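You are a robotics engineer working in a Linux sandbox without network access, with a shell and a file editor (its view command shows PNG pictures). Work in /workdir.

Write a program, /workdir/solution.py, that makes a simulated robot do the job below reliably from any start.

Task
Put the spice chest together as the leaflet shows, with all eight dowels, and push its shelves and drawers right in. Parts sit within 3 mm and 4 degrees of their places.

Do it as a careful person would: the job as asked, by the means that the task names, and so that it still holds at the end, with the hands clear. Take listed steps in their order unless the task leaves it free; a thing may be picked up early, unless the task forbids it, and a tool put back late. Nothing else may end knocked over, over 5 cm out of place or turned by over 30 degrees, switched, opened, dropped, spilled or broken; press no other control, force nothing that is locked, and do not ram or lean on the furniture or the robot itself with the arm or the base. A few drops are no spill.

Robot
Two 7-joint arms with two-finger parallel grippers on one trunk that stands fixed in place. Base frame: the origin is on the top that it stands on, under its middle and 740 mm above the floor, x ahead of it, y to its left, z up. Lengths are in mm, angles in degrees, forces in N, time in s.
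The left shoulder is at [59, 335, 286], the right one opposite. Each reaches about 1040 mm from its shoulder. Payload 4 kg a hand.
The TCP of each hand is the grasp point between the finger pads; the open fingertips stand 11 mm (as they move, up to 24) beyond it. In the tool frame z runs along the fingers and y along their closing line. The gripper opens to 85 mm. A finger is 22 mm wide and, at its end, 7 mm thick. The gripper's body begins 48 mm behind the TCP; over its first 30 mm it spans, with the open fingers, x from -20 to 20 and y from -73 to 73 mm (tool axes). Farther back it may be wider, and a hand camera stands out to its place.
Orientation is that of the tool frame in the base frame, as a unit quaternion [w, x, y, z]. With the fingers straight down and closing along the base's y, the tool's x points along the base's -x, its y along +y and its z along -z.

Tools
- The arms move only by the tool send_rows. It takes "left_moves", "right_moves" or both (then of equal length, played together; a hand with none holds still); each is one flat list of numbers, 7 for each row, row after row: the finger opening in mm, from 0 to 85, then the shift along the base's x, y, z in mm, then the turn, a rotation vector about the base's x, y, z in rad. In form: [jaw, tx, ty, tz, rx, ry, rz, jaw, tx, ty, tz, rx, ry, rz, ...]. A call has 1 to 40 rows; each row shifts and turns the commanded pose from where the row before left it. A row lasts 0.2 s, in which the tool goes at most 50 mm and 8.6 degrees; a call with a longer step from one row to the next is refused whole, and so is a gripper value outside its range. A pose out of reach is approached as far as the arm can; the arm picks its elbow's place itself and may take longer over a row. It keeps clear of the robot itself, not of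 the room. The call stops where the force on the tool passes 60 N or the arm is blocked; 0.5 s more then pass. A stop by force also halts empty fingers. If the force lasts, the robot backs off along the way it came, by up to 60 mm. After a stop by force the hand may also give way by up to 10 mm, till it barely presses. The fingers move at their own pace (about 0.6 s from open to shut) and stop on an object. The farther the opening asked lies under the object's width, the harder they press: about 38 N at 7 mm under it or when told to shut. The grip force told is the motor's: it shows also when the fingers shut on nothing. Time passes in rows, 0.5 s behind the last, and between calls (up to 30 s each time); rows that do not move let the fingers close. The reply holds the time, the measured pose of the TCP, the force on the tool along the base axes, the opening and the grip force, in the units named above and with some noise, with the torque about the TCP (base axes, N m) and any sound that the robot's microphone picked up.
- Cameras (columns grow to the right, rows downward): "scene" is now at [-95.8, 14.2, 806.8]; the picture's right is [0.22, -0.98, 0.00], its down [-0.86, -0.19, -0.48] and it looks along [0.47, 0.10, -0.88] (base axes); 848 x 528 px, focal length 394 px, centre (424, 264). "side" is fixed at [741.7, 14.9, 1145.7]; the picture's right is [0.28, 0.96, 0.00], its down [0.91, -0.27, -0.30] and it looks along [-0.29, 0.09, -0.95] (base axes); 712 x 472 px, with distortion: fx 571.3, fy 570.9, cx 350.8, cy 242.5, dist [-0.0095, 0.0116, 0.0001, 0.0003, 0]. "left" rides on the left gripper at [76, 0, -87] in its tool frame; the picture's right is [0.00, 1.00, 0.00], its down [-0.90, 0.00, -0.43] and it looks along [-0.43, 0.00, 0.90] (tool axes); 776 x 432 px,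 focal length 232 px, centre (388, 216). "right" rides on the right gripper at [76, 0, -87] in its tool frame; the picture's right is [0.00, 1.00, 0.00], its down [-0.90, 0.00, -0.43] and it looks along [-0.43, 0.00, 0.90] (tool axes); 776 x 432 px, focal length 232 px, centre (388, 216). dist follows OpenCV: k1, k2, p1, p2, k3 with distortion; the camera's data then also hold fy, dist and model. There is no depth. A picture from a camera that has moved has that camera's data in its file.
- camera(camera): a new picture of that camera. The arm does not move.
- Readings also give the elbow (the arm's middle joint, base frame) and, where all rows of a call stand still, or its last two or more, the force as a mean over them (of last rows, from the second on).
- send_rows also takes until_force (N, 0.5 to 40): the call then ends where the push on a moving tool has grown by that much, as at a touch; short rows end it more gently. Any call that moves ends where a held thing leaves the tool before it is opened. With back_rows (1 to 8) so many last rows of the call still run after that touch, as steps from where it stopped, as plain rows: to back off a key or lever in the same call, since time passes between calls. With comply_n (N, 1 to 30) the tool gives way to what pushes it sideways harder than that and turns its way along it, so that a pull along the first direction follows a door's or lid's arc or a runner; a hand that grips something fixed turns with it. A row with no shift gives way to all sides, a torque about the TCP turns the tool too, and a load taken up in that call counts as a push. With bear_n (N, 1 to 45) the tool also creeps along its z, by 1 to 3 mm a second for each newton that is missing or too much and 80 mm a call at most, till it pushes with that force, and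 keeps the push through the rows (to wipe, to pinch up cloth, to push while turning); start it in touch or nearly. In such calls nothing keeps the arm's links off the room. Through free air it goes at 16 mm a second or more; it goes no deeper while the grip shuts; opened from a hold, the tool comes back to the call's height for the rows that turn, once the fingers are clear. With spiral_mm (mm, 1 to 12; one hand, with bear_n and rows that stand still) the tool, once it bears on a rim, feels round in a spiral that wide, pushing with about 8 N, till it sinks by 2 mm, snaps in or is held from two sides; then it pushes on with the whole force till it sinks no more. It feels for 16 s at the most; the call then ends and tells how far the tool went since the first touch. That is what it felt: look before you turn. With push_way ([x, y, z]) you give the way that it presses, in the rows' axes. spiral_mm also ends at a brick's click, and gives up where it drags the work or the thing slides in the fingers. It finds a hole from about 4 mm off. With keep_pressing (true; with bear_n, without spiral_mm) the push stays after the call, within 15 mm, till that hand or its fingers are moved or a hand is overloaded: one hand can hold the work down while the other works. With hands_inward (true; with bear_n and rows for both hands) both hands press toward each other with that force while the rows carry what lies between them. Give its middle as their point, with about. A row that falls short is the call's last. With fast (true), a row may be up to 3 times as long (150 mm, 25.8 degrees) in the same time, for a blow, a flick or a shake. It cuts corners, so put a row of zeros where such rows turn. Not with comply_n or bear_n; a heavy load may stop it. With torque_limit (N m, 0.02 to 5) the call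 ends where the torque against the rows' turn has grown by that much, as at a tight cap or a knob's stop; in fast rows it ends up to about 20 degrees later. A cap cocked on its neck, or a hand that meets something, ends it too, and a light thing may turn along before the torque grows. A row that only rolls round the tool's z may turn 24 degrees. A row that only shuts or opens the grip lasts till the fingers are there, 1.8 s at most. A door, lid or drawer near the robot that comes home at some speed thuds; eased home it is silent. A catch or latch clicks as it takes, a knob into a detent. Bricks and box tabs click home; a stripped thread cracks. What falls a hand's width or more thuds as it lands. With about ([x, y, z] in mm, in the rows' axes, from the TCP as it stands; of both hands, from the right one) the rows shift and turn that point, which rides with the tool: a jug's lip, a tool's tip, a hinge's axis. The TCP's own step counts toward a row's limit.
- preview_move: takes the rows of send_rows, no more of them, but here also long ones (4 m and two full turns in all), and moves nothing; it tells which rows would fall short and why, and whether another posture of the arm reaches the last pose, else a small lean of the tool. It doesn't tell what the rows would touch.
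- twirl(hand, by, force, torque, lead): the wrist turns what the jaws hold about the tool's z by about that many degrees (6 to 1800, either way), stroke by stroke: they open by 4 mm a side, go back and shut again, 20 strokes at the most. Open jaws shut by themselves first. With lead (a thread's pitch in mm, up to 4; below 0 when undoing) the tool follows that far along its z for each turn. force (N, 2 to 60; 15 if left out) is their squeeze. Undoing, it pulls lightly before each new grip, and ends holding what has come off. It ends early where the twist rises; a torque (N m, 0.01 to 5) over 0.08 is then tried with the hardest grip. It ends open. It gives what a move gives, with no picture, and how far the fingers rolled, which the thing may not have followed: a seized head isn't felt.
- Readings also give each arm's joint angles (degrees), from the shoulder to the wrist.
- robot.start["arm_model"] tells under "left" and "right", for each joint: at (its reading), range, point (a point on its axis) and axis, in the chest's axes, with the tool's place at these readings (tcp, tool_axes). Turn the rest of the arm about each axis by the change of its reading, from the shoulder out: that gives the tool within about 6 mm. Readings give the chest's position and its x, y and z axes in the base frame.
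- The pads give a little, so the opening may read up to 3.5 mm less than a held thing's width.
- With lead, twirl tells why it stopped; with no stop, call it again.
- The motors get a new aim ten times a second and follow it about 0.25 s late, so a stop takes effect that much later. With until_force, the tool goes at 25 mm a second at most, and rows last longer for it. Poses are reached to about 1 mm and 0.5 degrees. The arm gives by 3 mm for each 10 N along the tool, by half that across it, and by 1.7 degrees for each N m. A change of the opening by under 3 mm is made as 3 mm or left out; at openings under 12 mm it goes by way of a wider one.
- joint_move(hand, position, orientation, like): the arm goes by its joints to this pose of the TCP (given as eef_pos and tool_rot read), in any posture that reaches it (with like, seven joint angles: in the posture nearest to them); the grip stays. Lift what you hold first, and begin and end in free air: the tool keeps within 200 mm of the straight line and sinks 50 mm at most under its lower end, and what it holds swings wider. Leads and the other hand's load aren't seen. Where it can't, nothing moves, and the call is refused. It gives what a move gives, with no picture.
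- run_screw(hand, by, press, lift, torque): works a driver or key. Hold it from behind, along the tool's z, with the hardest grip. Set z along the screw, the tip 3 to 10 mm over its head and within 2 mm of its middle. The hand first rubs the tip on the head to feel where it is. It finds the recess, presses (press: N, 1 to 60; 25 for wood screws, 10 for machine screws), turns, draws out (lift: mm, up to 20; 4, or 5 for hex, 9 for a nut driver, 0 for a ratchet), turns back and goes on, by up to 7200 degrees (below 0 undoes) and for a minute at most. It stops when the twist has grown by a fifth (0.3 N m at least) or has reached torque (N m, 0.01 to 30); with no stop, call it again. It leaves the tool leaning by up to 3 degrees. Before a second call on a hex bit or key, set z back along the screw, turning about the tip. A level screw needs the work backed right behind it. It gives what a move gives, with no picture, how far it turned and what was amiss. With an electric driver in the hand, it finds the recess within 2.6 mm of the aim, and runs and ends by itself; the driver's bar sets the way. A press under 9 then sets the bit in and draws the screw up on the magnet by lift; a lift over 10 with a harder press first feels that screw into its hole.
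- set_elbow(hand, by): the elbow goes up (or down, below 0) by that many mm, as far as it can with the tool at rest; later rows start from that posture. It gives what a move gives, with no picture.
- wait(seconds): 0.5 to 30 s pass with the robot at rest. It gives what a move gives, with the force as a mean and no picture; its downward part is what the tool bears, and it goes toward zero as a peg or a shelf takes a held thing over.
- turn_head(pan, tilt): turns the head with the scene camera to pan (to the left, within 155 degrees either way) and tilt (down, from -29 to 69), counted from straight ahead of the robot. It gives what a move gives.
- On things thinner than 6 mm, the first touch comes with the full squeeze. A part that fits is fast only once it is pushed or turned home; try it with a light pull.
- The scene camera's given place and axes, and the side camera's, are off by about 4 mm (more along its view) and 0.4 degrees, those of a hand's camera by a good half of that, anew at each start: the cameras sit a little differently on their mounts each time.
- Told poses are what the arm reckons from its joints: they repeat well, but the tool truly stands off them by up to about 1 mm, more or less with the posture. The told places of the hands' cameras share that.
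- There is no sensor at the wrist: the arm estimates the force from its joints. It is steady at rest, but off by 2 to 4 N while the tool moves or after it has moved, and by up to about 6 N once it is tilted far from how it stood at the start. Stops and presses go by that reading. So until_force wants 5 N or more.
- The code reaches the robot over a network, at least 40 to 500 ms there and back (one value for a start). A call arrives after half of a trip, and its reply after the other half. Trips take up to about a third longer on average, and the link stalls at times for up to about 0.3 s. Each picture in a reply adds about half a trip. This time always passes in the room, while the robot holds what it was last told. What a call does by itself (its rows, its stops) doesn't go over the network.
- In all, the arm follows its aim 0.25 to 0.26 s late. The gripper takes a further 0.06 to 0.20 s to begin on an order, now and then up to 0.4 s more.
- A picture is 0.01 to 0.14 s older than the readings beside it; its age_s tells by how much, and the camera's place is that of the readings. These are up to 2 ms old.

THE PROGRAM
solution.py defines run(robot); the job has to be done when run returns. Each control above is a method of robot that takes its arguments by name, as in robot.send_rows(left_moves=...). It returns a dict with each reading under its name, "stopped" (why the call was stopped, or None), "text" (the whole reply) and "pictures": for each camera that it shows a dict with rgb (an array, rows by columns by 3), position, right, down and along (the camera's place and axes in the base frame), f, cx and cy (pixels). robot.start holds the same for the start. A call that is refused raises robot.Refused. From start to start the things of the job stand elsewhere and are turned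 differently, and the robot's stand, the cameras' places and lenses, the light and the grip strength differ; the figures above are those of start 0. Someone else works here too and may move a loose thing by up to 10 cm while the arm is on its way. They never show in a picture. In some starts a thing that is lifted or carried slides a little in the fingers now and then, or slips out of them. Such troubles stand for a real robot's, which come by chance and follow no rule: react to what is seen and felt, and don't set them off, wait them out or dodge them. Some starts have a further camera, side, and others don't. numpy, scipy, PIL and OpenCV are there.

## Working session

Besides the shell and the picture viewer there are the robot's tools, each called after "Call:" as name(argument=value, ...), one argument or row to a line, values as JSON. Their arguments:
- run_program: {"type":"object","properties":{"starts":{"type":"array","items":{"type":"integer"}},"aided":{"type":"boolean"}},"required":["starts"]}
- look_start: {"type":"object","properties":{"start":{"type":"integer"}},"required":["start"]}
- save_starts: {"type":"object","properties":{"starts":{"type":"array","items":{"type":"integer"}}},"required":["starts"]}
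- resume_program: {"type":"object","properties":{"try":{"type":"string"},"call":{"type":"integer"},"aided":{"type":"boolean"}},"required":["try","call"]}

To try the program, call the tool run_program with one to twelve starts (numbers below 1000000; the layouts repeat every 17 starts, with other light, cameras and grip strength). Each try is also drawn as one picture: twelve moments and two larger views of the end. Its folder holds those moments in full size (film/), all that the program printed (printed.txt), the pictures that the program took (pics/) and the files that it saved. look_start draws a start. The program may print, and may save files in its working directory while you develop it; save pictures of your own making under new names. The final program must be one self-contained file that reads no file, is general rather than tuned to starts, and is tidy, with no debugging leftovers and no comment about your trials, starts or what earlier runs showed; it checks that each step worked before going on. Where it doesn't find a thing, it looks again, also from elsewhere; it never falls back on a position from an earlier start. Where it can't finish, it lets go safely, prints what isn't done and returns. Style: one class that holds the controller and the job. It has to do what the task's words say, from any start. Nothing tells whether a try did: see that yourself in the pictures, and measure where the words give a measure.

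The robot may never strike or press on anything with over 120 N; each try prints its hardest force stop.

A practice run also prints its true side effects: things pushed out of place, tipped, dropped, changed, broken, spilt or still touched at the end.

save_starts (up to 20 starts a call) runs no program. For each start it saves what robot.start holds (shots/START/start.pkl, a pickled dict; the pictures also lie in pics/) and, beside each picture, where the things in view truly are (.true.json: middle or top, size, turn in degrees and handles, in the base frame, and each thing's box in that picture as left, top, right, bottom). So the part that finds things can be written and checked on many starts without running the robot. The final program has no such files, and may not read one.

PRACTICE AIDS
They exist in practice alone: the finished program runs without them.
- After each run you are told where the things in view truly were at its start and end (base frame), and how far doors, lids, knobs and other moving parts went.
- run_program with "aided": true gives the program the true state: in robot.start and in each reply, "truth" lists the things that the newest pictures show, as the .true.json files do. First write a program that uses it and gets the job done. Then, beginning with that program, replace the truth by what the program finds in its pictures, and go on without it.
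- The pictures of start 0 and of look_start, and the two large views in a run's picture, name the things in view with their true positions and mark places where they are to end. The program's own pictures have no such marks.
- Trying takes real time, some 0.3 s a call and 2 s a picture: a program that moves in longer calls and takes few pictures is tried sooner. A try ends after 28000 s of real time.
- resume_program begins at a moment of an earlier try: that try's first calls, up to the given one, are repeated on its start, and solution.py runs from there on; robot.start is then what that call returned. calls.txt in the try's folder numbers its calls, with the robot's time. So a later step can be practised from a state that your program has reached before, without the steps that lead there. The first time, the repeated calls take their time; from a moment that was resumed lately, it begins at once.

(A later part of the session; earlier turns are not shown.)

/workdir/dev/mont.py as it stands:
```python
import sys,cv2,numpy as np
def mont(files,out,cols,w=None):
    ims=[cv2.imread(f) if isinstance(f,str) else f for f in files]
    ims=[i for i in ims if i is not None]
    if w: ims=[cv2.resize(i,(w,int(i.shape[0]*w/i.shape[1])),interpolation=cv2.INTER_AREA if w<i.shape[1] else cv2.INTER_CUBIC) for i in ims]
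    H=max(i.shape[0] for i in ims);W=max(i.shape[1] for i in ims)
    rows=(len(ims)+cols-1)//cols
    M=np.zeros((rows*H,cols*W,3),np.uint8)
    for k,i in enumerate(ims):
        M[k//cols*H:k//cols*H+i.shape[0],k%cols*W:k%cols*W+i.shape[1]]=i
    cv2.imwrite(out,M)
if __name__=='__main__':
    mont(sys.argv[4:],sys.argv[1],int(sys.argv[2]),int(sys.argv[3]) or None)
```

```bash
cd /workdir && cat src/40_find.py src/45_site.py src/50_handle.py
```

```text
    # ------------------------------------------------------------------ finding things

    def cluster(self, names):
        """These things' poses in a level frame under their middle, and that frame."""
        frame = shift(*np.mean([pose[:2, 3] for pose, _ in self.solids(names)], 0))
        return {name: inverse(frame) @ self.where[name] for name in names}, frame

    def sight(self, name, views, reach=25):
        """Finds a standing thing, and all that moves with it, near where it was; tells whether it is there."""
        members, frame = self.cluster(self.riders(name))
        pose, quality, count = self.fit(members, frame, views, (5, 5, 1.5, 0, 0, 3))
        if quality < SURE:
            for guess, _ in self.search(members, views, frame[:2, 3], (reach, reach), 3):
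                guess, merit, seen = self.fit(members, guess, views, (5, 5, 1.5, 0, 0, 3))
                if merit > quality + 0.1 and seen > count / 2:
                    pose, quality = guess, merit
        self.say('   sight', name, '%.2f %d' % (quality, count), change(frame, pose)[[0, 1, 2, 5]])
        if quality >= LIKELY:
            self.put(name, pose @ members[name])
        return quality >= LIKELY

    def refine(self, name, views, leeway, spans=(3, 2)):
        """Fits one part by itself, where it may sit a little differently among the others."""
        members, frame = self.cluster([name])
        pose, quality, count = self.fit(members, frame, views, leeway, spans)
        self.say('   refine', name, '%.2f %d' % (quality, count), change(frame, pose))
        if quality >= LIKELY:
            self.where[name] = pose @ members[name]
        return quality >= LIKELY

    def survey(self):
        """Looks over the table with both hands and finds everything."""
        for hand in HANDS:
            self.glide(hand, shift(z=max(380 - self.tool(hand)[2, 3], 0)) @ self.aim[hand], jaw=85)
        views = []
        for hand, stations in (('left', ((-45, 280, 0), (-50, 520, 10), (-20, 520, 10), (10, 520, 10))),
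                               ('right', ((-15, 320, 0), (-10, 520, 10), (25, 520, 10), (60, 520, 10), (55, 280, 0)))):
            for station in stations:
                self.travel(hand, self.perch(hand, *station))
                views.append(self.snap(hand))
        self.take_stock(views)
        self.table = np.concatenate(self.footprints([name for name in self.where if name not in FIXED]))

    def take_stock(self, views):
        for group, members in GROUPS.items():
            fits = []
            for pose, score in self.search(members, views):
                pose, quality, _ = self.fit(members, pose, views)
                fits.append((score + quality, pose))
            merit, pose = max(fits, key=lambda fit: fit[0])
            if merit < 0.9:
                raise Unfinished(f'the {group} was not found')
            for name, place in members.items():
                self.where[name], self.group[name] = pose @ place, group

    @staticmethod
    def above(point, yaw, height, lead=25):
        """The tool's pose, fingers down, that has the camera so high over a point and lead mm past it."""
        return shift(*point) @ turn('z', yaw) @ DOWN @ shift(lead - CAMERA[0], 0, -CAMERA[2] - height)

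    def calibrate(self, hand, name):
        """Finds how the hand's camera sits, from pictures of one thing taken with the wrist turned about."""
        point = carry(self.where[name], (0, 0, 25))
        x, y, _ = point - self.arms[hand]['shoulder']
        yaw = np.degrees(np.arctan2(y, x)) + 180
        views = []
        for roll, height, aside in ((-90, 290, 0), (-90, 180, 0), (0, 200, 70), (0, 200, -70), (90, 180, 0), (90, 290, 0)):
            poses = [self.above(point, yaw + roll, height + rise, 10) @ shift(y=aside) for rise in (0, 40, 80, 120)]
            cost, postures = self.rate(hand, [[pose] for pose in poses], 85)
            if np.isfinite(cost).any():
                self.travel(hand, postures[np.argmin(cost + 3 * np.arange(4))])
                views.append(self.snap(hand))
        self.sight(name, views)
        members, frame = self.cluster(self.riders(name))
        pose, quality, _ = self.fit(members, frame, views, (9, 9, 1, 0, 0, 5), (9, 5, 3, 2, 2),
                                    mount=(1.5, 1.5, 2.5, 0.2, 0.2, 0.2))
        self.put(name, pose @ members[name])
        return quality

    # ------------------------------------------------------------------ room on the table

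    def footprints(self, names, above=0):
        """The corners of these things' boxes, where they stand higher than that, and of the arms' feet."""
        corners = [carry(pose, lattice((-1, 1), (-1, 1), (-1, 1)) * half) for pose, half in self.solids(names)]
        feet = [arm['shoulder'] + lattice((-48, 48), (-48, 48), (0,)) for arm in self.arms.values()]
        return [each for each in corners if each[:, 2].max() > above] + feet

    @staticmethod
    def chart(footprints):
        """A function that tells how far points lie outside these footprints, seen from above."""
        def cells(points):
            return np.clip(((points[..., :2] + (600, 1200)) / 2).round().astype(np.int32), 0, (999, 1199))

        image = np.zeros((1000, 1200), np.uint8)
        for points in footprints:
            cv2.fillConvexPoly(image, cv2.convexHull(cells(points)[:, ::-1].copy()), 1)
        distance = 2 * (cv2.distanceTransform(1 - image, cv2.DIST_L2, 5) - cv2.distanceTransform(image, cv2.DIST_L2, 5))
        return lambda points: distance[tuple(np.moveaxis(cells(points), -1, 0))]

    @staticmethod
    def rim(x0, x1, y0, y1):
        xs, ys = (np.linspace(low, high, int((high - low) / 12) + 2) for low, high in ((x0, x1), (y0, y1)))
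        return np.r_[lattice(xs, (y0, y1), (0,)), lattice((x0, x1), ys, (0,))]

    @staticmethod
    def spread(poses, points):
        return points @ poses[:, :3, :3].transpose(0, 2, 1) + poses[:, None, :3, 3]

    def slides(self):
        """Poses that the plinth can be slid to on the table, what that costs, and the pose before each."""
        others = [name for name in self.where if name not in self.riders('plinth')]
        free, tall = self.chart(self.footprints(others)), self.chart(self.footprints(others, 70))
        offsets = np.arange(-300, 301, 10)
        shape = (48, len(offsets), len(offsets))
        poses = np.repeat([self.where['plinth'] @ turn('z', 7.5 * k) for k in range(48)], len(offsets) ** 2, 0)
        poses[:, :2, 3] += np.tile(lattice(offsets, offsets), (48, 1))
        origin = len(offsets) ** 2 // 2
        near = np.flatnonzero((self.chart([self.table])(poses[:, :3, 3]) < -40) & (free(poses[:, :3, 3]) > 60)
                              | (np.arange(len(poses)) == origin))
        rim = self.spread(poses[near], self.rim(*BOXES['plinth'][0][:4]))
        room, weight = free(rim).min(1), np.full(len(poses), np.inf)
        weight[near] = (1 + np.maximum(20 - room, 0) / 5 + np.maximum(4 - room, 0) * 10
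                        + np.maximum(45 - tall(rim).min(1), 0) / 12)
        weight[near[(room < -4) & (near != origin)]] = np.inf
        index, links = np.arange(len(poses)).reshape(shape), []
        for step in lattice((-1, 0, 1), (-1, 0, 1), (-1, 0, 1)).astype(int)[14:]:
            ends = np.array([index, np.roll(index, step, (0, 1, 2))]).reshape(2, -1)
            ends = ends[:, np.isfinite(weight[ends]).all(0)]
            ends = ends[:, np.abs(poses[ends[0], :2, 3] - poses[ends[1], :2, 3]).max(1) < 15]
            links.append(np.r_[ends, [weight[ends].mean(0) * np.linalg.norm(step)]])
        first, second, length = np.concatenate(links, 1)
        graph = sparse.coo_matrix((length, (first.astype(int), second.astype(int))), (len(poses),) * 2)
        return poses, *sparse.csgraph.dijkstra(graph, False, origin, return_predecessors=True)

    def site_cost(self, chest):
        """How hard it would be to put the shelves and the drawers into a chest that stands there."""
        now = self.where
        self.where = {name: pose for name, pose in now.items() if name not in self.riders('plinth')}
        self.where.update({name: chest @ PLACES[name] for name in ('side left', 'side right', 'back')}, plinth=chest)
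        cost = 0
        for name in ('shelf 0', 'shelf 1'):
            if np.isfinite(cost):
                cost += self.choose(name, self.path(name))[0] / 2
                self.where[name] = chest @ PLACES[name]
        if np.isfinite(cost):
            cost += self.choose_push('shelf 0', 66)[0] / 3
            self.where = {name: pose for name, pose in self.where.items() if self.kind(name) != 'dowel'}
            self.where['top'] = chest @ PLACES['top']
            for name in DRAWERS[::2]:
                places = [self.placings(hand, name).min() for hand in HANDS]
                cost += (min(places) + min(max(places), 15) / 2 + self.choose_push(name, 66)[0]) / 3
        self.where = now
        return cost

    def find_site(self):
        """The way to slide the plinth to where the shelves and drawers can go in from its front."""
        poses, effort, before = self.slides()
        gone = [*self.riders('plinth'), 'side left', 'side right', 'back']
        stay = [name for name in self.where if name not in gone]
        free, high = (self.chart(self.footprints(stay, height)) for height in (0, 24))
        lasting = self.chart(self.footprints([name for name in stay if self.kind(name) != 'dowel'], 24))
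        sites = np.flatnonzero(np.isfinite(effort))
        sites = sites[self.chart([self.table])(self.spread(poses[sites], HOLES['plinth'])).max(1) < -8]
        room = np.minimum(free(self.spread(poses[sites], self.rim(-86, 86, -65, 65))).min(1),
                          lasting(self.spread(poses[sites], self.rim(-76, 76, -205, -65))).min(1))
        sites, room = sites[room > 5], room[room > 5]
        outlay = effort[sites] / 25 + np.maximum(25 - room, 0) / 6
        grips, promise = HANDLING['shelf']['grips'], []
        for hand in HANDS:
            shoulder = self.arms[hand]['shoulder']
            reach = np.linalg.norm(poses[sites, :2, 3] - shoulder[:2], axis=1)
            picks = np.max([self.picks(hand, name, grips, self.where[name], gone)[0] for name in ('shelf 0', 'shelf 1')], 0)
            for grip, pick in zip(grips, picks):
                lane = np.array([carry(pose @ grip, lattice((0,), (0,), np.linspace(-WRIST, -90, 6)))
                                 for pose in self.path('shelf 0', shift())])
                gap = high(self.spread(poses[sites], lane.reshape(-1, 3))).min(1)
                span = np.linalg.norm(self.spread(poses[sites], lane[:, 0]) - shoulder, axis=2)
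                cost = (outlay + pick + np.maximum(55 - gap, 0) / 4 + np.maximum(span.max(1) - 640, 0) / 25
                        + np.maximum(np.abs(reach - 460) - 90, 0) / 25)
                cost[(gap < 25) | (span.min(1) < 300) | (span.max(1) > 715) | (reach > 640) | (reach < 280)] = np.inf
                promise.append(cost)
        promise, options = np.min(promise, 0), []
        while np.isfinite(promise).any() and len(options) < 80 and sum(np.isfinite(cost) for cost, _ in options) < 10:
            k = promise.argmin()
            options.append((outlay[k] + self.site_cost(poses[sites[k]]), sites[k]))
            apart = np.linalg.norm(poses[sites] - poses[sites[k]], axis=1)
            promise += 4 * (np.hypot(apart[:, 3], 120 * apart[:, 0]) < 45)
            promise[np.hypot(apart[:, 3], 120 * apart[:, 0]) < 20] = np.inf
        cost, site = min(options, default=(np.inf, None))
        self.say('sites', np.round([cost for cost, _ in options]))
        if not np.isfinite(cost):
            raise Unfinished('there is no room to slide the shelves in')
        way = [site]
        while before[way[0]] >= 0:
            way.insert(0, before[way[0]])
        return list(poses[way])

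    def drag(self, way):
        """Slides the plinth by a pair of its dowels along as much of a way as one grip allows."""
        steps = np.array([change(first, second) for first, second in itertools.pairwise(way)])
        steps = np.array([np.convolve(column, (0.25, 0.5, 0.25)) for column in steps.T]).T
        way = list(itertools.accumulate(steps, changed, initial=way[0]))
        grips, options = HANDLING['plinth']['grips'], []
        for hand, share in itertools.product(HANDS, (1, 0.65, 0.35)):
            part = way[:max(round(share * len(way)), 2)]
            cost, postures = self.rate(hand, [self.approach(way[0] @ grip) + [pose @ grip for pose in part]
                                              for grip in grips], 85, self.riders('plinth'))
            options.append((cost.min() + 30 * (1 - share), hand, grips[cost.argmin()], postures[cost.argmin()], part))
        cost, hand, grip, posture, part = min(options, key=lambda option: option[0])
        self.say('drag', hand, 'cost %.1f' % cost, len(part), len(way), change(way[0], way[-1]))
        if not np.isfinite(cost):
            raise Unfinished('neither hand can slide the plinth')
        self.travel(hand, posture)
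        self.sight('plinth', [self.snap(hand)])
        _, before, grasp = self.approach(self.where['plinth'] @ grip)
        self.glide(hand, before, grasp, jaw=85, step=20)
        if abs(self.grip(hand, 0) - HANDLING['plinth']['width']) < 3:
            self.held[hand] = 'plinth', grip
            self.go(hand, *[pose @ grip for pose in part[1:]], step=6, pause=1)
            self.say('   dragged', change(self.aim[hand], self.tool(hand)), self.force(hand), self.state[hand + '_opening'])
        self.held[hand] = None
        self.grip(hand, 85)
        self.glide(hand, self.aim[hand] @ shift(z=-40), self.approach(self.aim[hand])[0])
        self.sight('plinth', [self.snap(hand)], 60)

    def placings(self, hand, name):
        """For each grip on a part, the cost of taking it along its last way in."""
        handling = HANDLING[self.kind(name)]
        return self.rate(hand, [[pose @ grip for pose in self.path(name)] for grip in handling['grips']],
                         handling['width'] + 10, [name], self.rest(hand))[0]

    def fetch(self, name):
        """Moves a drawer or the top to a free spot from which a hand can take it to its place."""
        handling = HANDLING[self.kind(name)]
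        apron = carry(self.where['plinth'], lattice((-110, 110), (-230, 0), (0,)))
        free = self.chart(self.footprints([each for each in self.where if each != name]) + [apron])
        spots = np.array([shift(x, y) @ turn('z', yaw) for x, y, yaw in
                          lattice(range(100, 800, 25), range(-700, 701, 25), range(0, 360, 30))])
        rim = self.spread(spots, self.rim(*(BOXES['top'][0][:4] if name == 'top' else (-61, 61, -72, 54))))
        room = free(rim).min(1)
        keep = (room > 8) & (free(spots[:, :3, 3]) > 50) & (self.chart([self.table])(rim).max(1) < 10)
        spots, room, options = spots[keep], room[keep], []
        for hand in HANDS:
            places = self.placings(hand, name)
            usable = np.argsort(places)[:min(np.isfinite(places).sum(), 4)]
            reach = [np.linalg.norm(spots[:, :2, 3] - self.arms[each]['shoulder'][:2], axis=1) for each in (hand, *HANDS)]
            promise = (np.maximum(np.abs(reach[0] - 450) - 100, 0) / 20 + np.maximum(np.max(reach, 0) - 600, 0) / 40
                       + np.maximum(35 - room, 0) / 5)
            for _ in range(min(25, len(spots)) if len(usable) else 0):
                k = promise.argmin()
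                picks = self.picks(hand, name, [handling['grips'][each] for each in usable], spots[k])[0]
                options.append(((picks + places[usable]).min() + max(35 - room[k], 0) / 5, spots[k]))
                apart = np.linalg.norm(spots - spots[k], axis=1)
                promise += 10 * (np.hypot(apart[:, 3], 80 * apart[:, 0]) < 60)
        options = sorted((option for option in options if np.isfinite(option[0])), key=lambda option: option[0])
        plans = []
        for cost, spot in options:
            path = [shift(z=50) @ spot, spot]
            plan = self.choose(name, path, handling.get('others'))
            if np.isfinite(plan[0]):
                plans.append((cost + plan[0], path))
            if len(plans) == 5:
                break
        if not plans:
            raise Unfinished(f'the {name} cannot be brought within reach')
        cost, path = min(plans, key=lambda plan: plan[0])
        self.say('fetch', name, '%.1f' % cost, path[1][:2, 3], heading(path[1]))
        hand = self.take(name, path, handling.get('others'))
        self.bring(hand, path)
        self.check_grip(hand, self.snap(hand))
        self.glide(hand, shift(z=8) @ path[1] @ self.held[hand][1], shift(z=-1) @ path[1] @ self.held[hand][1], step=15)
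        self.release(hand, name)
        self.where[name] = path[1]

    # ------------------------------------------------------------------ taking and holding

    def approach(self, grasp):
        return [grasp @ shift(-40, 0, -65), grasp @ shift(z=-38), grasp]

    def picks(self, hand, name, grips, pose, skip=()):
        """For each grip, the cost of taking a part from that pose, the like grip to use and the first posture."""
        handling = HANDLING[self.kind(name)]
        alike = np.array([[each @ grip for each in handling['alike']] for grip in grips])
        cost, postures = self.rate(hand, [[*self.approach(grasp), shift(z=handling['lift']) @ grasp]
                                          for grasp in pose @ alike.reshape(-1, 4, 4)], handling['jaw'], [name, *skip])
        best = cost.reshape(alike.shape[:2]).argmin(1) + np.arange(len(grips)) * alike.shape[1]
        slant = 1 - np.abs(np.array(grips)[:, :3, 2]).max(1)
        return cost[best] + 15 * slant, alike.reshape(-1, 4, 4)[best], postures[best]

    def choose(self, name, path, grips=None):
        """The cost, hand, grip and first posture that best take a part from where it is along a path."""
        handling = HANDLING[self.kind(name)]
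        options = [(np.inf, None, None, None)]
        for hand in HANDS:
            for cost, grip, posture in zip(*self.picks(hand, name, grips or handling['grips'], self.where[name])):
                if cost < min(option[0] for option in options):
                    place, _ = self.rate(hand, [[pose @ alike @ grip for pose in path] for alike in handling['alike']],
                                         handling['width'] + 10, [name], posture)
                    options.append((cost + place.min(), hand, grip, posture))
        return min(options, key=lambda option: option[0])

    def take(self, name, path, grips=None):
        """Picks a part up so that it can follow the path; returns the hand."""
        handling = HANDLING[self.kind(name)]
        cost, hand, grip, posture = self.choose(name, path, grips)
        if not np.isfinite(cost):
            raise Unfinished(f'neither hand can take the {name} to its place')
        self.travel(hand, posture)
        views = [self.snap(hand)]
        self.say('take', name, hand, 'cost %.1f' % cost)
        self.sight(name, views)
        self.refine(name, views, (1, 1, 0.3, 0.5, 0.5, 1))
        _, before, grasp = self.approach(self.where[name] @ grip)
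        self.glide(hand, before, jaw=handling['jaw'])
        self.settle(hand, grasp, 0.6, 2)
        opening = self.grip(hand, 0)
        if abs(opening - handling['width']) > 2:
            raise Unfinished(f'the {name} is not between the fingers')
        off = inverse(grasp) @ self.tool(hand)
        self.group[name] = name
        self.held[hand] = name, grip @ shift(off[0, 3], 0, off[2, 3])
        self.glide(hand, shift(z=handling['lift']) @ self.aim[hand], step=15)
        return hand

    def check_grip(self, hand, view):
        """Measures how the held part sits in the fingers."""
        name, grip = self.held[hand]
        members = {each: inverse(self.tool(hand)) @ self.where[each] for each in self.riders(name)}
        pose, quality, count = self.fit(members, self.tool(hand), [view], (2, 0.4, 2, 0.6, 2, 0.6), (5, 3, 2))
        self.say('   grip q %.2f %d' % (quality, count), change(shift(), inverse(self.tool(hand)) @ pose))
        self.held[hand] = name, grip @ inverse(pose) @ self.tool(hand)
        self.put(name, pose @ inverse(grip))
        return quality

    def bring(self, hand, path):
        """Carries the held part to the start of a path, in whichever of its like poses suits the arm."""
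        name, grip = self.held[hand]
        handling = HANDLING[self.kind(name)]
        grips = [alike @ grip for alike in handling['alike']]
        cost, postures = self.rate(hand, [[pose @ each for pose in path] for each in grips], handling['width'] + 10,
                                   self.riders(name))
        if not np.isfinite(cost).any():
            raise Unfinished(f'the {hand} hand cannot bring the {name} to its place')
        self.held[hand] = name, grips[cost.argmin()]
        self.travel(hand, postures[cost.argmin()])

    def release(self, hand, group, back=45):
        """Lets go of the held part, which from now on moves with that group."""
        name, _ = self.held[hand]
        self.held[hand] = None
        self.group[name] = group
        self.grip(hand, HANDLING[self.kind(name)]['width'] + 12)
        self.glide(hand, self.aim[hand] @ shift(z=-back), step=25)
```

```bash
cd /workdir && cat src/60_job.py src/70_run.py dev/hook.py dev/mk.sh dev/lg.sh /tmp/b.py
```

```text
    # ------------------------------------------------------------------ fitting parts

    def lead_in(self, name, offset):
        """A sliding part's pose in the chest when its leading edge is at that offset from its opening."""
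        sliding = SLIDING[self.kind(name)]
        lift = shift(z=1.2 * (self.kind(name) == 'drawer'))
        return lift @ PLACES[name] @ sliding['lead'] @ shift(z=-sliding['way']) @ offset @ inverse(sliding['lead'])

    def path(self, name, chest=None):
        """The poses that a part passes on its last way in."""
        kind = self.kind(name)
        if kind in SLIDING:
            poses = [self.lead_in(name, shift(z=depth)) for depth in (-16, 10, SLIDING[kind]['held'])]
        elif kind == 'top':
            poses = [shift(0, y, z) @ PLACES[name] for y, z in ((-115, 40), (0, 25), (0, 0))]
        else:
            poses = [shift(z=z) @ PLACES[name] for z in (45, 24, 0)]
        return [(self.where['plinth'] if chest is None else chest) @ pose for pose in poses]

    def align(self, hand, place, views):
        """Looks at the held part and the chest, and brings the part to a pose in the chest; returns the trim."""
        views.append(self.snap(hand))
        self.check_grip(hand, views[-1])
        self.sight('plinth', views)
        return self.settle(hand, self.where['plinth'] @ place @ self.held[hand][1])

    def slide_in(self, hand):
        """Feeds the held part into its opening, corner by corner, and slides it on."""
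        name = self.held[hand][0]
        sliding = SLIDING[self.kind(name)]
        half, wall = sliding['half'], sliding['wall']
        lead = self.where[name] @ sliding['lead']
        first = np.sign(lead[:3, 0] @ (carry(self.tool(hand), CAMERA) - lead[:3, 3])) or 1

        def place(x, depth, lean, y=0.0, twist=0.0):
            return self.lead_in(name, shift(first * x, y, depth) @ turn('z', twist) @ turn('y', -first * lean)
                                @ shift(-first * half))

        for attempt in range(4):
            views = []
            self.align(hand, place(wall - 2.5, -6, 4), views)
            trim = self.align(hand, place(wall - 2.5, -3, 4), views)
            waves = (0.9 + 0.5 * attempt) * np.sin(np.arange(25) * np.pi / 3)
            poses = [place(wall - 2.5, depth, 4, y) for depth, y in zip(np.linspace(-1.5, 4, 25), waves)]
            poses += [place(wall - 1, 4.5, 3.5), place(wall + 0.5, 4.5, 3)]
            poses += [place(wall + 0.5, 4.5, lean, 0, np.degrees(y / (2 * half)))
                      for lean, y in zip(np.linspace(2.6, 0, 25), waves)]
            poses += [place(half, depth, 0) for depth in (6, 8, 10, 12)]
            trim = trim @ self.where['plinth']
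            self.go(hand, *[trim @ pose @ self.held[hand][1] for pose in poses])
            view = self.snap(hand)
            self.check_grip(hand, view)
            self.sight('plinth', [view])
            off = inverse(self.where['plinth'] @ place(half, 0, 0) @ sliding['lead']) @ self.where[name] @ sliding['lead']
            corners = carry(off, [(-half, 0, 0), (half, 0, 0)])
            self.say('   corners', corners.ravel(), 'lag', change(self.aim[hand], self.tool(hand)), self.force(hand))
            if corners[:, 2].min() > 7:
                break
            self.glide(hand, shift(*-20 * lead[:3, 2]) @ self.aim[hand], step=10)
        else:
            raise Unfinished(f'the {name} does not go into its opening')
        direction = (self.where['plinth'] @ place(half, 0, 0) @ sliding['lead'])[:3, 2]
        rest = sliding['held'] - corners[:, 2].mean()
        start = self.aim[hand]
        self.go(hand, shift(*direction * rest) @ start, step=12)
        self.say('   slid', change(self.aim[hand], self.tool(hand)), self.force(hand))

    def pushes(self, name):
        """Poses of the shut fingers against a part's front, in its frame."""
        poses = []
        for pitch, yaw, roll in lattice((22, 35, 48), (0, 30, -30, 55, -55), (0, 90, -90)):
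            pose = turn('z', yaw) @ turn('x', -90 - pitch) @ turn('z', roll - 90)
            ends = carry(pose, lattice((-11, 11), (-7, 7), (tip(0),)))
            touch = ends[ends[:, 1] > ends[:, 1].max() - 0.5].mean(0)
            spot = (0, -54, 4) if self.kind(name) == 'shelf' else (28 if yaw >= 0 else -28, -54, 24)
            poses.append(shift(*(spot - touch)) @ pose)
        return poses

    def choose_push(self, name, out):
        """The cost, hand, pose on the part and first posture that best push it in from so far out."""
        pushes, options = self.pushes(name), []
        home = self.where['plinth'] @ PLACES[name]
        for hand in HANDS:
            cost, postures = self.rate(hand, [[home @ shift(y=-y) @ push for y in (out + 25, out / 2, 0)]
                                              for push in pushes], 0, [name])
            cost += [4 * (1 - push[1, 2]) for push in pushes]
            options.append((cost.min(), hand, pushes[cost.argmin()], postures[cost.argmin()]))
        return min(options, key=lambda option: option[0])

    def push_home(self, name):
        """Pushes a shelf or a drawer right in with the shut fingers."""
        home = self.where['plinth'] @ PLACES[name]
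        cost, hand, push, posture = self.choose_push(name, -(inverse(home) @ self.where[name])[1, 3])
        self.say('push', name, hand, 'cost %.1f' % cost, push[:3, 2], push[:3, 0])
        if not np.isfinite(cost):
            raise Unfinished(f'neither hand can push the {name} in')
        self.travel(hand, posture)
        self.grip(hand, 0)
        for attempt in range(4):
            view = self.snap(hand)
            self.sight('plinth', [view])
            self.refine(name, [view], (4, 4, 1, 1, 1, 1), (6, 3, 2))
            home = self.where['plinth'] @ PLACES[name]
            out = -(inverse(home) @ self.where[name])[1, 3]
            self.say('   out', change(shift(), inverse(home) @ self.where[name]))
            if attempt and out < 1.5:
                return
            self.go(hand, home @ shift(y=-out - 6) @ push, step=20)
            self.go(hand, home @ shift(y=-8) @ push, home @ shift(y=-3) @ push, home @ shift(y=1.5 + attempt) @ push,
                    step=8, pause=1)
            self.say('   pushed', change(self.aim[hand], self.tool(hand)), self.force(hand))
            self.where[name] = home
            self.glide(hand, home @ shift(y=-45) @ push)
        raise Unfinished(f'the {name} does not go right in')

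    def set_down(self, hand, pins):
        """Lowers the held side or top onto dowels that stand out so far."""
        name = self.held[hand][0]
        views = []
        if name == 'top':
            self.align(hand, shift(z=pins + 12) @ PLACES[name], views)
        for attempt in range(4):
            trim = self.align(hand, shift(z=pins + 4) @ PLACES[name], views)
            seat = self.where['plinth'] @ PLACES[name] @ self.held[hand][1]
            radius = 0.5 + 0.8 * attempt
            self.go(hand, *[shift(radius * np.cos(k), radius * np.sin(k), z) @ trim @ seat
                            for k, z in enumerate(np.linspace(pins + 1, pins - 4, 13))], shift(z=pins - 7) @ trim @ seat)
            self.say('   lag', change(self.aim[hand], self.tool(hand)), self.force(hand))
            if (self.tool(hand) - seat)[2, 3] < pins - 4:
                a = len(self.log)
                gone = self.press(hand, shift(z=pins - 7) @ seat, SINK, pins - 9, pins, 12, trim)
                self.rep(a, seat)
                return
            self.glide(hand, shift(z=pins + 6) @ seat)
            views = []
        raise Unfinished(f'the {name} does not go onto its dowels')

    def peg(self, name, host, hole):
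        """Sets a dowel into a hole and presses it home."""
        def mouth():
            return self.where[host] @ shift(*hole)

        path = [mouth() @ shift(z=z) for z in (35, 3, -10)]
        hand = self.take(name, path)
        self.bring(hand, path)
        view = self.snap(hand)
        self.sight('plinth', [view])
        if host != 'plinth':
            self.refine(host, [view], (0.5, 0.5, 0.3, 0.3, 0.3, 0.3))
        start = mouth() @ shift(z=3) @ self.held[hand][1]
        trim = self.settle(hand, start)
        a = len(self.log)
        gone = self.press(hand, start, SINK, 4, 3 + 11, 17, trim)
        self.rep(a, start)
        self.release(hand, 'plinth', 32)
        self.grip(hand, 0)
        start = shift(z=-7) @ self.aim[hand] @ inverse(trim @ start) @ start
        start = shift(*mouth()[:2, 3], mouth()[2, 3] + 35 - 3 + tip(0))
        start[:3, :3] = self.aim[hand][:3, :3]
        a = len(self.log)
        gone = self.press(hand, start, SINK, 2, 30, 42, trim)
        self.rep(a, start)
        self.say('   stands', start[2, 3] - gone - tip(0) - mouth()[2, 3])
        self.where[name] = mouth() @ shift(z=-16)
        self.glide(hand, start @ shift(z=-15))

    # ------------------------------------------------------------------ the job

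    def next_dowel(self):
        """The dowel in the block that stands nearest to the table's edge."""
        outside = self.chart([self.table])
        return max((name for name in self.riders('block') if name != 'block'),
                   key=lambda name: outside(self.where[name][:3, 3]))

    def mount_part(self, name):
        """Takes a side, the back, a shelf, the top or a drawer to its place."""
        kind = self.kind(name)
        if kind in ('top', 'drawer') and self.choose(name, self.path(name))[0] > 20:
            self.fetch(name)
        hand = self.take(name, self.path(name))
        self.bring(hand, self.path(name))
        self.mark(name + ' brought')
        if kind in SLIDING:
            self.slide_in(hand)
        else:
            self.set_down(hand, 19 if kind == 'side' else 15)
            for dowel in self.riders('plinth'):
                if self.kind(dowel) == 'dowel' and (kind == 'top' or np.linalg.norm(
                        (self.where[dowel] - self.where[name])[:2, 3]) < 50):
                    del self.where[dowel], self.group[dowel]
        self.release(hand, 'plinth')
        if kind in ('shelf', 'drawer'):
            self.push_home(name)
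        self.where[name] = self.where['plinth'] @ PLACES[name]
        self.show(kind, 'plinth')

    def steps(self):
        yield 'survey', self.survey
        for hand in HANDS:
            yield f'camera {hand}', lambda: self.say('cal', self.calibrate(hand, 'plinth'), self.mount[hand], self.where['plinth'][2, 3])
        for number, hole in enumerate(HOLES['plinth']):
            yield f'plinth dowel {number}', lambda: self.peg(self.next_dowel(), 'plinth', hole)
        yield 'site', lambda: self.drag(self.find_site())
        for name in ('side left', 'side right', 'back', 'shelf 0', 'shelf 1'):
            yield name, lambda: self.mount_part(name)
        for host in ('side left', 'side right'):
            for number, hole in enumerate(HOLES['side']):
                yield f'{host} dowel {number}', lambda: self.peg(self.next_dowel(), host, hole)
        yield 'top', lambda: self.mount_part('top')
        for number in range(3):
            yield f'drawer {number}', lambda: self.mount_part(min(
                (name for name in DRAWERS if self.group[name] != 'plinth'), key=lambda name: self.choose(name, self.path(name))[0]))


import pickle, time, glob
np.set_printoptions(precision=2,suppress=True,linewidth=220)
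class Dev(SpiceChest):
    def __init__(s,robot):
        s.log=[]; s.shots=[]; s.truth=robot.start.get('truth'); s.n=0; s.out=open('log.txt','w'); s.marks={}; s.at={}
        super().__init__(robot)
    def say(s,*a): print('%d@%.0f'%(s.n,s.state['clock']),*a,file=s.out,flush=True)
    def call(s,control,**k):
        s.n+=1; ok=super().call(control,**k)
        if not ok: s.say('STOP',control,s.state['stopped'],[l[:160] for l in s.state['text'].split('\n') if not l.startswith(('left_','right_','chest ','head ','clock','left joints','right joints','stopped'))])
        return ok
    def rep(s,a,start):
        s.say('     '+' | '.join('%.1f %s %s'%((inverse(start)@l['tool'])[2,3],(change(start,l['tool'])[:3]@start[:3,:2]).round(1),(l['F']@start[:3,:3]).round().astype(int)) for l in s.log[a:]).replace('  ',' ').replace('[ ','['))
    def auto(s):
        here=np.r_[s.tool('left')[:3,3],s.tool('right')[:3,3]]
        for f in sorted(glob.glob('/workdir/runs/*/dump.pkl'),reverse=True):
            m=pickle.load(open(f,'rb'))
            for tag,at in m.get('at',{}).items():
                if np.abs(at-here).max()<.6:
                    s.__dict__.update(pickle.loads(m['marks'][tag])); s.say('restored',f,tag); return tag
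    def go(s,h,*goals,**k):
        r=super().go(h,*goals,**k); goal=goals[-1]
        s.log.append(dict(n=s.n,h=h,goal=goal,tool=s.tool(h),q=s.joints(h),F=s.force(h),T=s.state[h+'_ft_torque'],op=s.state[h+'_opening'],t=s.state['clock'],ok=r)); return r
    def snap(s,h):
        s.n+=1; r=s.robot.camera(camera=h); p=r['pictures'][h]; s.truth=r.get('truth',s.truth)
        s.shots.append(dict(p,n=s.n,hand=h,q={k:s.joints(k) for k in HANDS},jaw=s.state[h+'_opening'],where=dict(s.where),group=dict(s.group),mount=s.mount[h].copy(),held=s.held[h],tool=s.tool(h),truth=s.truth))
        return s.view(h,p)
    def show(s,*names):
        s.say('   truth',[(t['name'][-6:],[int(v) for v in t['centre']],int(t['yaw']),t['tilt'],t['foot_top_z']) for t in s.truth or [] if any(n in t['name'] for n in names)])
    def mark(s,tag):
        s.marks[tag]=pickle.dumps({k:v for k,v in s.__dict__.items() if k not in('robot','state','log','shots','out','marks','at','outlines','truth')}); s.at[tag]=np.r_[s.tool('left')[:3,3],s.tool('right')[:3,3]]; s.say('MARK',tag)
    def restore(s,f,tag): s.__dict__.update(pickle.loads(pickle.load(open(f,'rb'))['marks'][tag]))
    def dump(s): pickle.dump(dict(start={k:v for k,v in s.robot.start.items() if k!='pictures'},views=s.shots,log=s.log,marks=s.marks,at=s.at),open('dump.pkl','wb'))
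def xy(T): return np.r_[T[:3,3],heading(T)]
def run(robot):
    s=Dev(robot)
    try: body(s)
    except BaseException as e:
        import traceback; s.say(traceback.format_exc()[-1500:]); print('FAILED',repr(e)[:200])
    finally: s.dump()
#!/bin/bash
cd /workdir; cat src/*.py dev/hook.py $1 > solution.py; python3 -m py_compile solution.py
#!/bin/bash
cd /workdir; date; n=$(ls runs | tail -1 | cut -d_ -f1); for d in runs/${n}_*; do echo "== $d"; grep -E "${2:-.}" $d/log.txt | cut -c1-${1:-220}; done
def body(s):
    tag=s.auto() if s.state['clock']>1 else None
    for name,step in s.steps():
        if tag:
            if name==tag: tag=None
            continue
        step(); s.mark(name)
```

```bash
cd /workdir && sed -n 58,112p src/25_search.py; cat dev/off.py dev/dry.py dev/dryall.py
```

```text
                line(*carry(place, [(-200, 0, 3), (200, 0, 3)]))
                spot(carry(place, lattice(ends, (20,), (10,))), carry(place, lattice(ends, (-20,), (10,))), (0.4, 0, 0))
                continue
            if kind == 'leaflet':
                for ends in ([(-200, 0, 300), (200, 0, 300)], [(-210, 0, 140), (-210, 0, 160)], [(210, 0, 140), (210, 0, 160)]):
                    line(*carry(place, ends))
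                continue
            for start, end in itertools.pairwise(corners):
                line(start, end)
            sizes = np.diff(box)[[i, j], 0]
            if kind == 'drawer':
                warm, green = {'red': (0.3, -0.25), 'yellow': (0.35, 0.2), 'green': (-0.35, 0.2)}[name.split()[1]]
                for tone in ((0, warm, 0), (0, 0, green)):
                    spot(carry(place, lattice(across, (-48,), (42,))), carry(place, lattice(across, (-10, 10, 30), (42,))), tone)
            elif kind == 'shelf' and up != 2 or kind == 'dowel' or (sizes.min() > 100 and 'side' not in kinds - {kind}):
                rim = np.concatenate([np.linspace(start, end, 9)[1:-1] for start, end in itertools.pairwise(corners)])
                out = np.repeat(unit(corners[1:] + corners[:-1] - 2 * corners[:4].mean(0)), 7, 0)
                spot(rim - out * min(sizes.min() / 2, 10), rim + out * 9, (0.45, 0, 0) if kind == 'shelf' else (0, 0.5, 0))
            if kind == 'top':
                for y in (16, 28):
                    line(*carry(place, [(-54, y, 50), (54, y, 50)]))
            if kind in HOLES and up == 2 and not kinds & {'dowel', 'back'} and (kind == 'side' or len(members) == 1):
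                holes = carry(place, HOLES[kind])
                beside = carry(place, np.r_[HOLES[kind] + (0, 11, 0), HOLES[kind] - (0, 11, 0)])
                spot(holes, beside, (-0.5 if kind == 'side' else -0.3, 0, 0))
        return ([(z, np.concatenate(each)) for z, each in lines.items()],
                [(z, *map(np.concatenate, zip(*each)), tone) for (z, tone), each in spots.items()])

    def search(self, members, views, middle=(450, -30), reach=(560, 720), count=4):
        """The likeliest poses, within reach of a place, of things that stand together; each with its score."""
        lines, spots = self.pattern(members)
        grain, margin = (8.0, 280) if 'stand' in members else (3.5, 115)
        shape = tuple(fft.next_fast_len(int(2 * (each + margin) / grain), True) for each in reach)
        corner = np.array(middle) - grain * np.array(shape) / 2
        spectra = {z: fft.rfft2(self.layer(views, z, corner, shape, grain), axes=(0, 1))
                   for z in {term[0] for term in lines + spots}}

        def stencil(points, values, yaw):
            cells = -(points @ turn('z', yaw)[:2, :2].T) / grain
            image, low = np.zeros(shape, np.float32), np.floor(cells).astype(int)
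            for step in lattice((0, 1), (0, 1)).astype(int):
                share = np.prod(1 - np.abs(cells - low - step), axis=1)
                np.add.at(image, tuple(((low + step) % shape).T), values * share / len(points))
            return fft.rfft2(image)

        best, yaws = np.full(shape, -1.0), np.zeros(shape)
        for yaw in range(0, 360, 5):
            terms = []
            for z, line in lines:
                doubled = np.radians(2 * (line[:, 2] + yaw))
                terms.append(1.5 * sum(spectra[z][..., k] * stencil(line[:, :2], wave(doubled), yaw)
                                       for k, wave in enumerate((np.cos, np.sin))))
            for z, inner, outer, tone in spots:
                terms.append(spectra[z][..., 2:] @ np.float32(np.divide(tone, np.dot(tone, tone)))
                             * (stencil(inner, 1, yaw) - stencil(outer, 1, yaw)))
import sys,glob,pickle,types,numpy as np,cv2,time,json
np.set_printoptions(precision=2,suppress=True,linewidth=220)
sys.path.insert(0,'/workdir/dev')
from mont import mont
SRC=''.join(open(f).read() for f in sorted(glob.glob('/workdir/src/*.py')))
open('/tmp/core.py','w').write(SRC); sys.path.insert(0,'/tmp')
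import core
from core import *
def job(start): return SpiceChest(types.SimpleNamespace(start=start))
def mkview(s,h,pic,q,jaw=None):
    s.state=dict(s.state)
    for k in HANDS: s.state[k+'_joint angles']=q[k]
    if jaw is not None: s.state[h+'_opening']=jaw
    return s.view(h,pic)
def survey(f):
    d=pickle.load(open(f,'rb')); s=job(d['start'])
    return s,[mkview(s,v['hand'],v,v['q']) for v in d['views']],d['start'].get('truth')
def overlay(s,v,poses,zoom=2,mask=True,crop=None):
    im=cv2.resize(np.clip(v['rgb'],0,255).astype(np.uint8)[:,:,::-1],None,fx=zoom,fy=zoom,interpolation=cv2.INTER_CUBIC)
    if mask:
        cs,_=cv2.findContours(cv2.resize(v['clear'],None,fx=zoom,fy=zoom,interpolation=0),cv2.RETR_LIST,cv2.CHAIN_APPROX_SIMPLE); cv2.drawContours(im,cs,-1,(255,0,255),1)
    al={**s.where,**poses}; sol=s.solids([n for n in al if s.kind(n)!='dowel'],al); P=[]
    for n,T in poses.items():
        o=s.outlines[s.kind(n)].copy(); o[:,:3]=carry(T,o[:,:3]); o[:,3:12]=(o[:,3:12].reshape(-1,3)@T[:3,:3].T).reshape(-1,9)
        e=s.edges(v,o,sol,2)
        if e:
            for p in s.project(v,o[e['index'],:3]): cv2.circle(im,(int((p[0]*zoom-.5)*8),int((p[1]*zoom-.5)*8)),8,(255,255,0),-1,cv2.LINE_AA,3); P.append(p*zoom)
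    if crop and P:
        a=np.maximum(np.min(P,0)-crop,0).astype(int); b=(np.max(P,0)+crop).astype(int); im=im[a[1]:b[1],a[0]:b[0]]
    return im
def xy(T): return np.r_[T[:3,3],heading(T)]
def truth_groups(tr):
    g=lambda n:[t for t in tr if t['name']==n]; F=lambda p,yaw:shift(p[0],p[1],0)@turn('z',yaw); o={}
    t=g('chest plinth')[0]; o['plinth']=F(t['centre'],t['yaw'])
    if g('chest top'): t=g('chest top')[0]; o['top']=F(t['centre'],t['yaw'])
    if g('spice drawer'): t=g('spice drawer')[0]; o['drawer red']=F(t['centre'],t['yaw'])@shift(0,9,0)
    t=g('fluted dowel'); o['block']=F(np.mean([u['centre'] for u in t],0),t[0]['yaw'])
    t=g('chest side'); o['siderack']=F(np.mean([u['centre'] for u in t],0),t[0]['yaw'])
    t=g('chest shelf'); o['shelfrack']=F(np.mean([u['centre'] for u in t],0),t[0]['yaw'])@shift(0,29,0)
    return o
def members(G):
    return {n:T@p for g,T in G.items() for n,p in GROUPS[g].items()}
def layout(n):
    d=pickle.load(open(f'/tmp/lay_start{n}.pkl','rb')); s=job(d['start']); s.where=d['where']; s.group=d['group']; s.say=lambda *a:None
    for h in HANDS: s.state[h+'_joint angles']=s.rest(h)
    s.table=np.concatenate(s.footprints([n for n in s.where if n not in FIXED]))
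    return s
def plan_view(s,extra=(),title='',k=0.36):
    im=np.full((int(1200*k),int(1450*k),3),255,np.uint8); P=lambda p:(int((800-p[1])*k),int((1050-p[0])*k))
    def box(pose,half,col):
        c=carry(pose,lattice((-1,1),(-1,1),(-1,1))*half); cv2.polylines(im,[cv2.convexHull(np.array([P(p) for p in c]))],True,col,1,cv2.LINE_AA)
    for n in s.where:
        col={'plinth':(255,0,0),'drawer':(0,0,255),'top':(0,140,0)}.get(s.kind(n),(90,90,90))
        for pose,half in s.solids([n]): box(pose,half,col)
    T=s.where['plinth']; cv2.arrowedLine(im,P(T[:3,3]),P(carry(T,(0,-110,0))),(255,0,0),2)
    for h in HANDS: cv2.circle(im,P(s.arms[h]['shoulder']),int(52*k),(0,0,0),2)
    for T,col in extra: box(T,np.array([86,65,1]),col); cv2.arrowedLine(im,P(T[:3,3]),P(carry(T,(0,-110,0))),col,1)
    cv2.putText(im,title,(5,15),0,.5,(0,0,0),1); return im
"""Kinematic dry run: no physics, no pictures."""
import sys; sys.path.insert(0,'/workdir/dev')
from off import *
import inspect
class Refused(Exception): pass
class Dry(SpiceChest):
    def __init__(s,start):
        super().__init__(types.SimpleNamespace(start=dict(start),Refused=Refused)); s.log=[]; s.L=[]; s.clock=0; s.low=99
    def say(s,*a): s.L.append('%d '%s.clock+' '.join(map(str,a)))
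    def rep(s,*a): pass
    show=rep; mark=rep
    def setq(s,h,q):
        T=s.chain(h,q[None])[0][0]; x,y,z,w=Rotation.from_matrix(T[:3,:3]).as_quat()
        s.state.update({h+'_joint angles':q,h+'_eef_pos':T[:3,3],h+'_tool_rot':[w,x,y,z],h+'_opening':s.jaw[h]})
    def call(s,control,**k):
        if control=='joint_move':
            s.clock+=.8+np.abs(np.array(k['like'])-s.joints(k['hand'])).max()/20; s.setq(k['hand'],np.array(k['like']))
        else:
            for h in HANDS:
                T=s.tool(h); s.clock+=.4
                for r in np.reshape(k.get(h+'_moves',[]),(-1,7)):
                    T=changed(T,np.r_[r[1:4],np.degrees(r[4:])]); q,m=s.follow(h,s.joints(h)[None],T[None]); s.setq(h,q[0]); s.clock+=.2
                    if m[0]>1 or s.margin(h,q[0])<0: s.say('!!REACH',h,m[0].round(1),q[0].round(),inspect.stack()[2].function,inspect.stack()[3].function); break
        for hand, held in s.held.items():
            if held: s.put(held[0], s.tool(hand) @ inverse(held[1]))
        return True
    def snap(s,h): return None
    def sight(s,*a,**k): return True
    refine=sight; check_grip=sight; calibrate=sight
    def grip(s,h,jaw):
        super().grip(h,jaw); f=inspect.stack()[1].frame.f_locals
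        return f['handling']['width'] if 'handling' in f else 70
    def press(s,h,start,d,touch,depth,limit,trim=None):
        depth=16 if depth==30 else depth
        s.go(h,shift(*d*depth)@start); return depth
def dry(n):
    d=pickle.load(open(f'/tmp/lay_start{n}.pkl','rb')); s=Dry(d['start']); s.where=d['where']; s.group=d['group']
    for h in HANDS: s.setq(h,s.rest(h)); s.aim[h]=s.tool(h)
    s.table=np.concatenate(s.footprints([n for n in s.where if n not in FIXED])); return s
import sys; sys.path.insert(0,'/workdir/dev')
from dry import *
from multiprocessing import Pool
import traceback
def one(n):
    s=dry(n); t=time.time(); im=None
    try:
        D=sorted([f'dowel {i}' for i in range(8)],key=lambda d:-s.chart([s.table])(s.where[d][:3,3]))
        for hole in HOLES['plinth']: s.peg(D.pop(0),'plinth',hole)
        s.drag(s.find_site())
        for name in ('side left','side right'):
            for d in [n for n in s.riders('plinth') if 'dowel' in n and np.linalg.norm((s.where[n]-s.path(name)[-1])[:2,3])<50]: del s.where[d],s.group[d]
            h=s.take(name,s.path(name)); s.bring(h,s.path(name)); s.set_down(h,19); s.release(h,'plinth'); s.where[name]=s.path(name)[-1]
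        for name in ('back','shelf 0','shelf 1'):
            h=s.take(name,s.path(name)); s.bring(h,s.path(name)); s.slide_in(h); s.release(h,'plinth')
            if name!='back': s.push_home(name)
        for host in ('side left','side right'):
            for hole in HOLES['side']: s.peg(D.pop(0),host,hole)
        todo=['top']; first=True
        while todo:
            cost,name=min((s.choose(n,s.path(n))[0],n) for n in todo); todo.remove(name)
            if cost>25: s.fetch(name)
            h=s.take(name,s.path(name)); s.bring(h,s.path(name))
            if name=='top': s.set_down(h,15); s.release(h,'plinth'); todo=list(DRAWERS); im=plan_view(s,title=str(n))
            else: s.slide_in(h); s.release(h,'plinth'); s.push_home(name)
    except Exception as e: s.say('!!',traceback.format_exc()[-200:])
    return '== %d %.0fs clock %d: '%(n,time.time()-t,s.clock)+' | '.join(l.split(' ',1)[1].replace('take ','').replace('cost ','').replace('right','R').replace('left','L').split('[')[0] if '!!' not in l and 'sites' not in l else l for l in s.L if any(k in l for k in ('!!','take','push ','drag ','fetch','tight','sites')) and 'dowel' not in l), im if im is not None else plan_view(s)
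ims=[]
with Pool(2) as p:
    for o,im in p.imap(one,[int(a) for a in sys.argv[1:]]): print(o); ims.append(im)
mont(ims,'/tmp/m.png',4,390)
```

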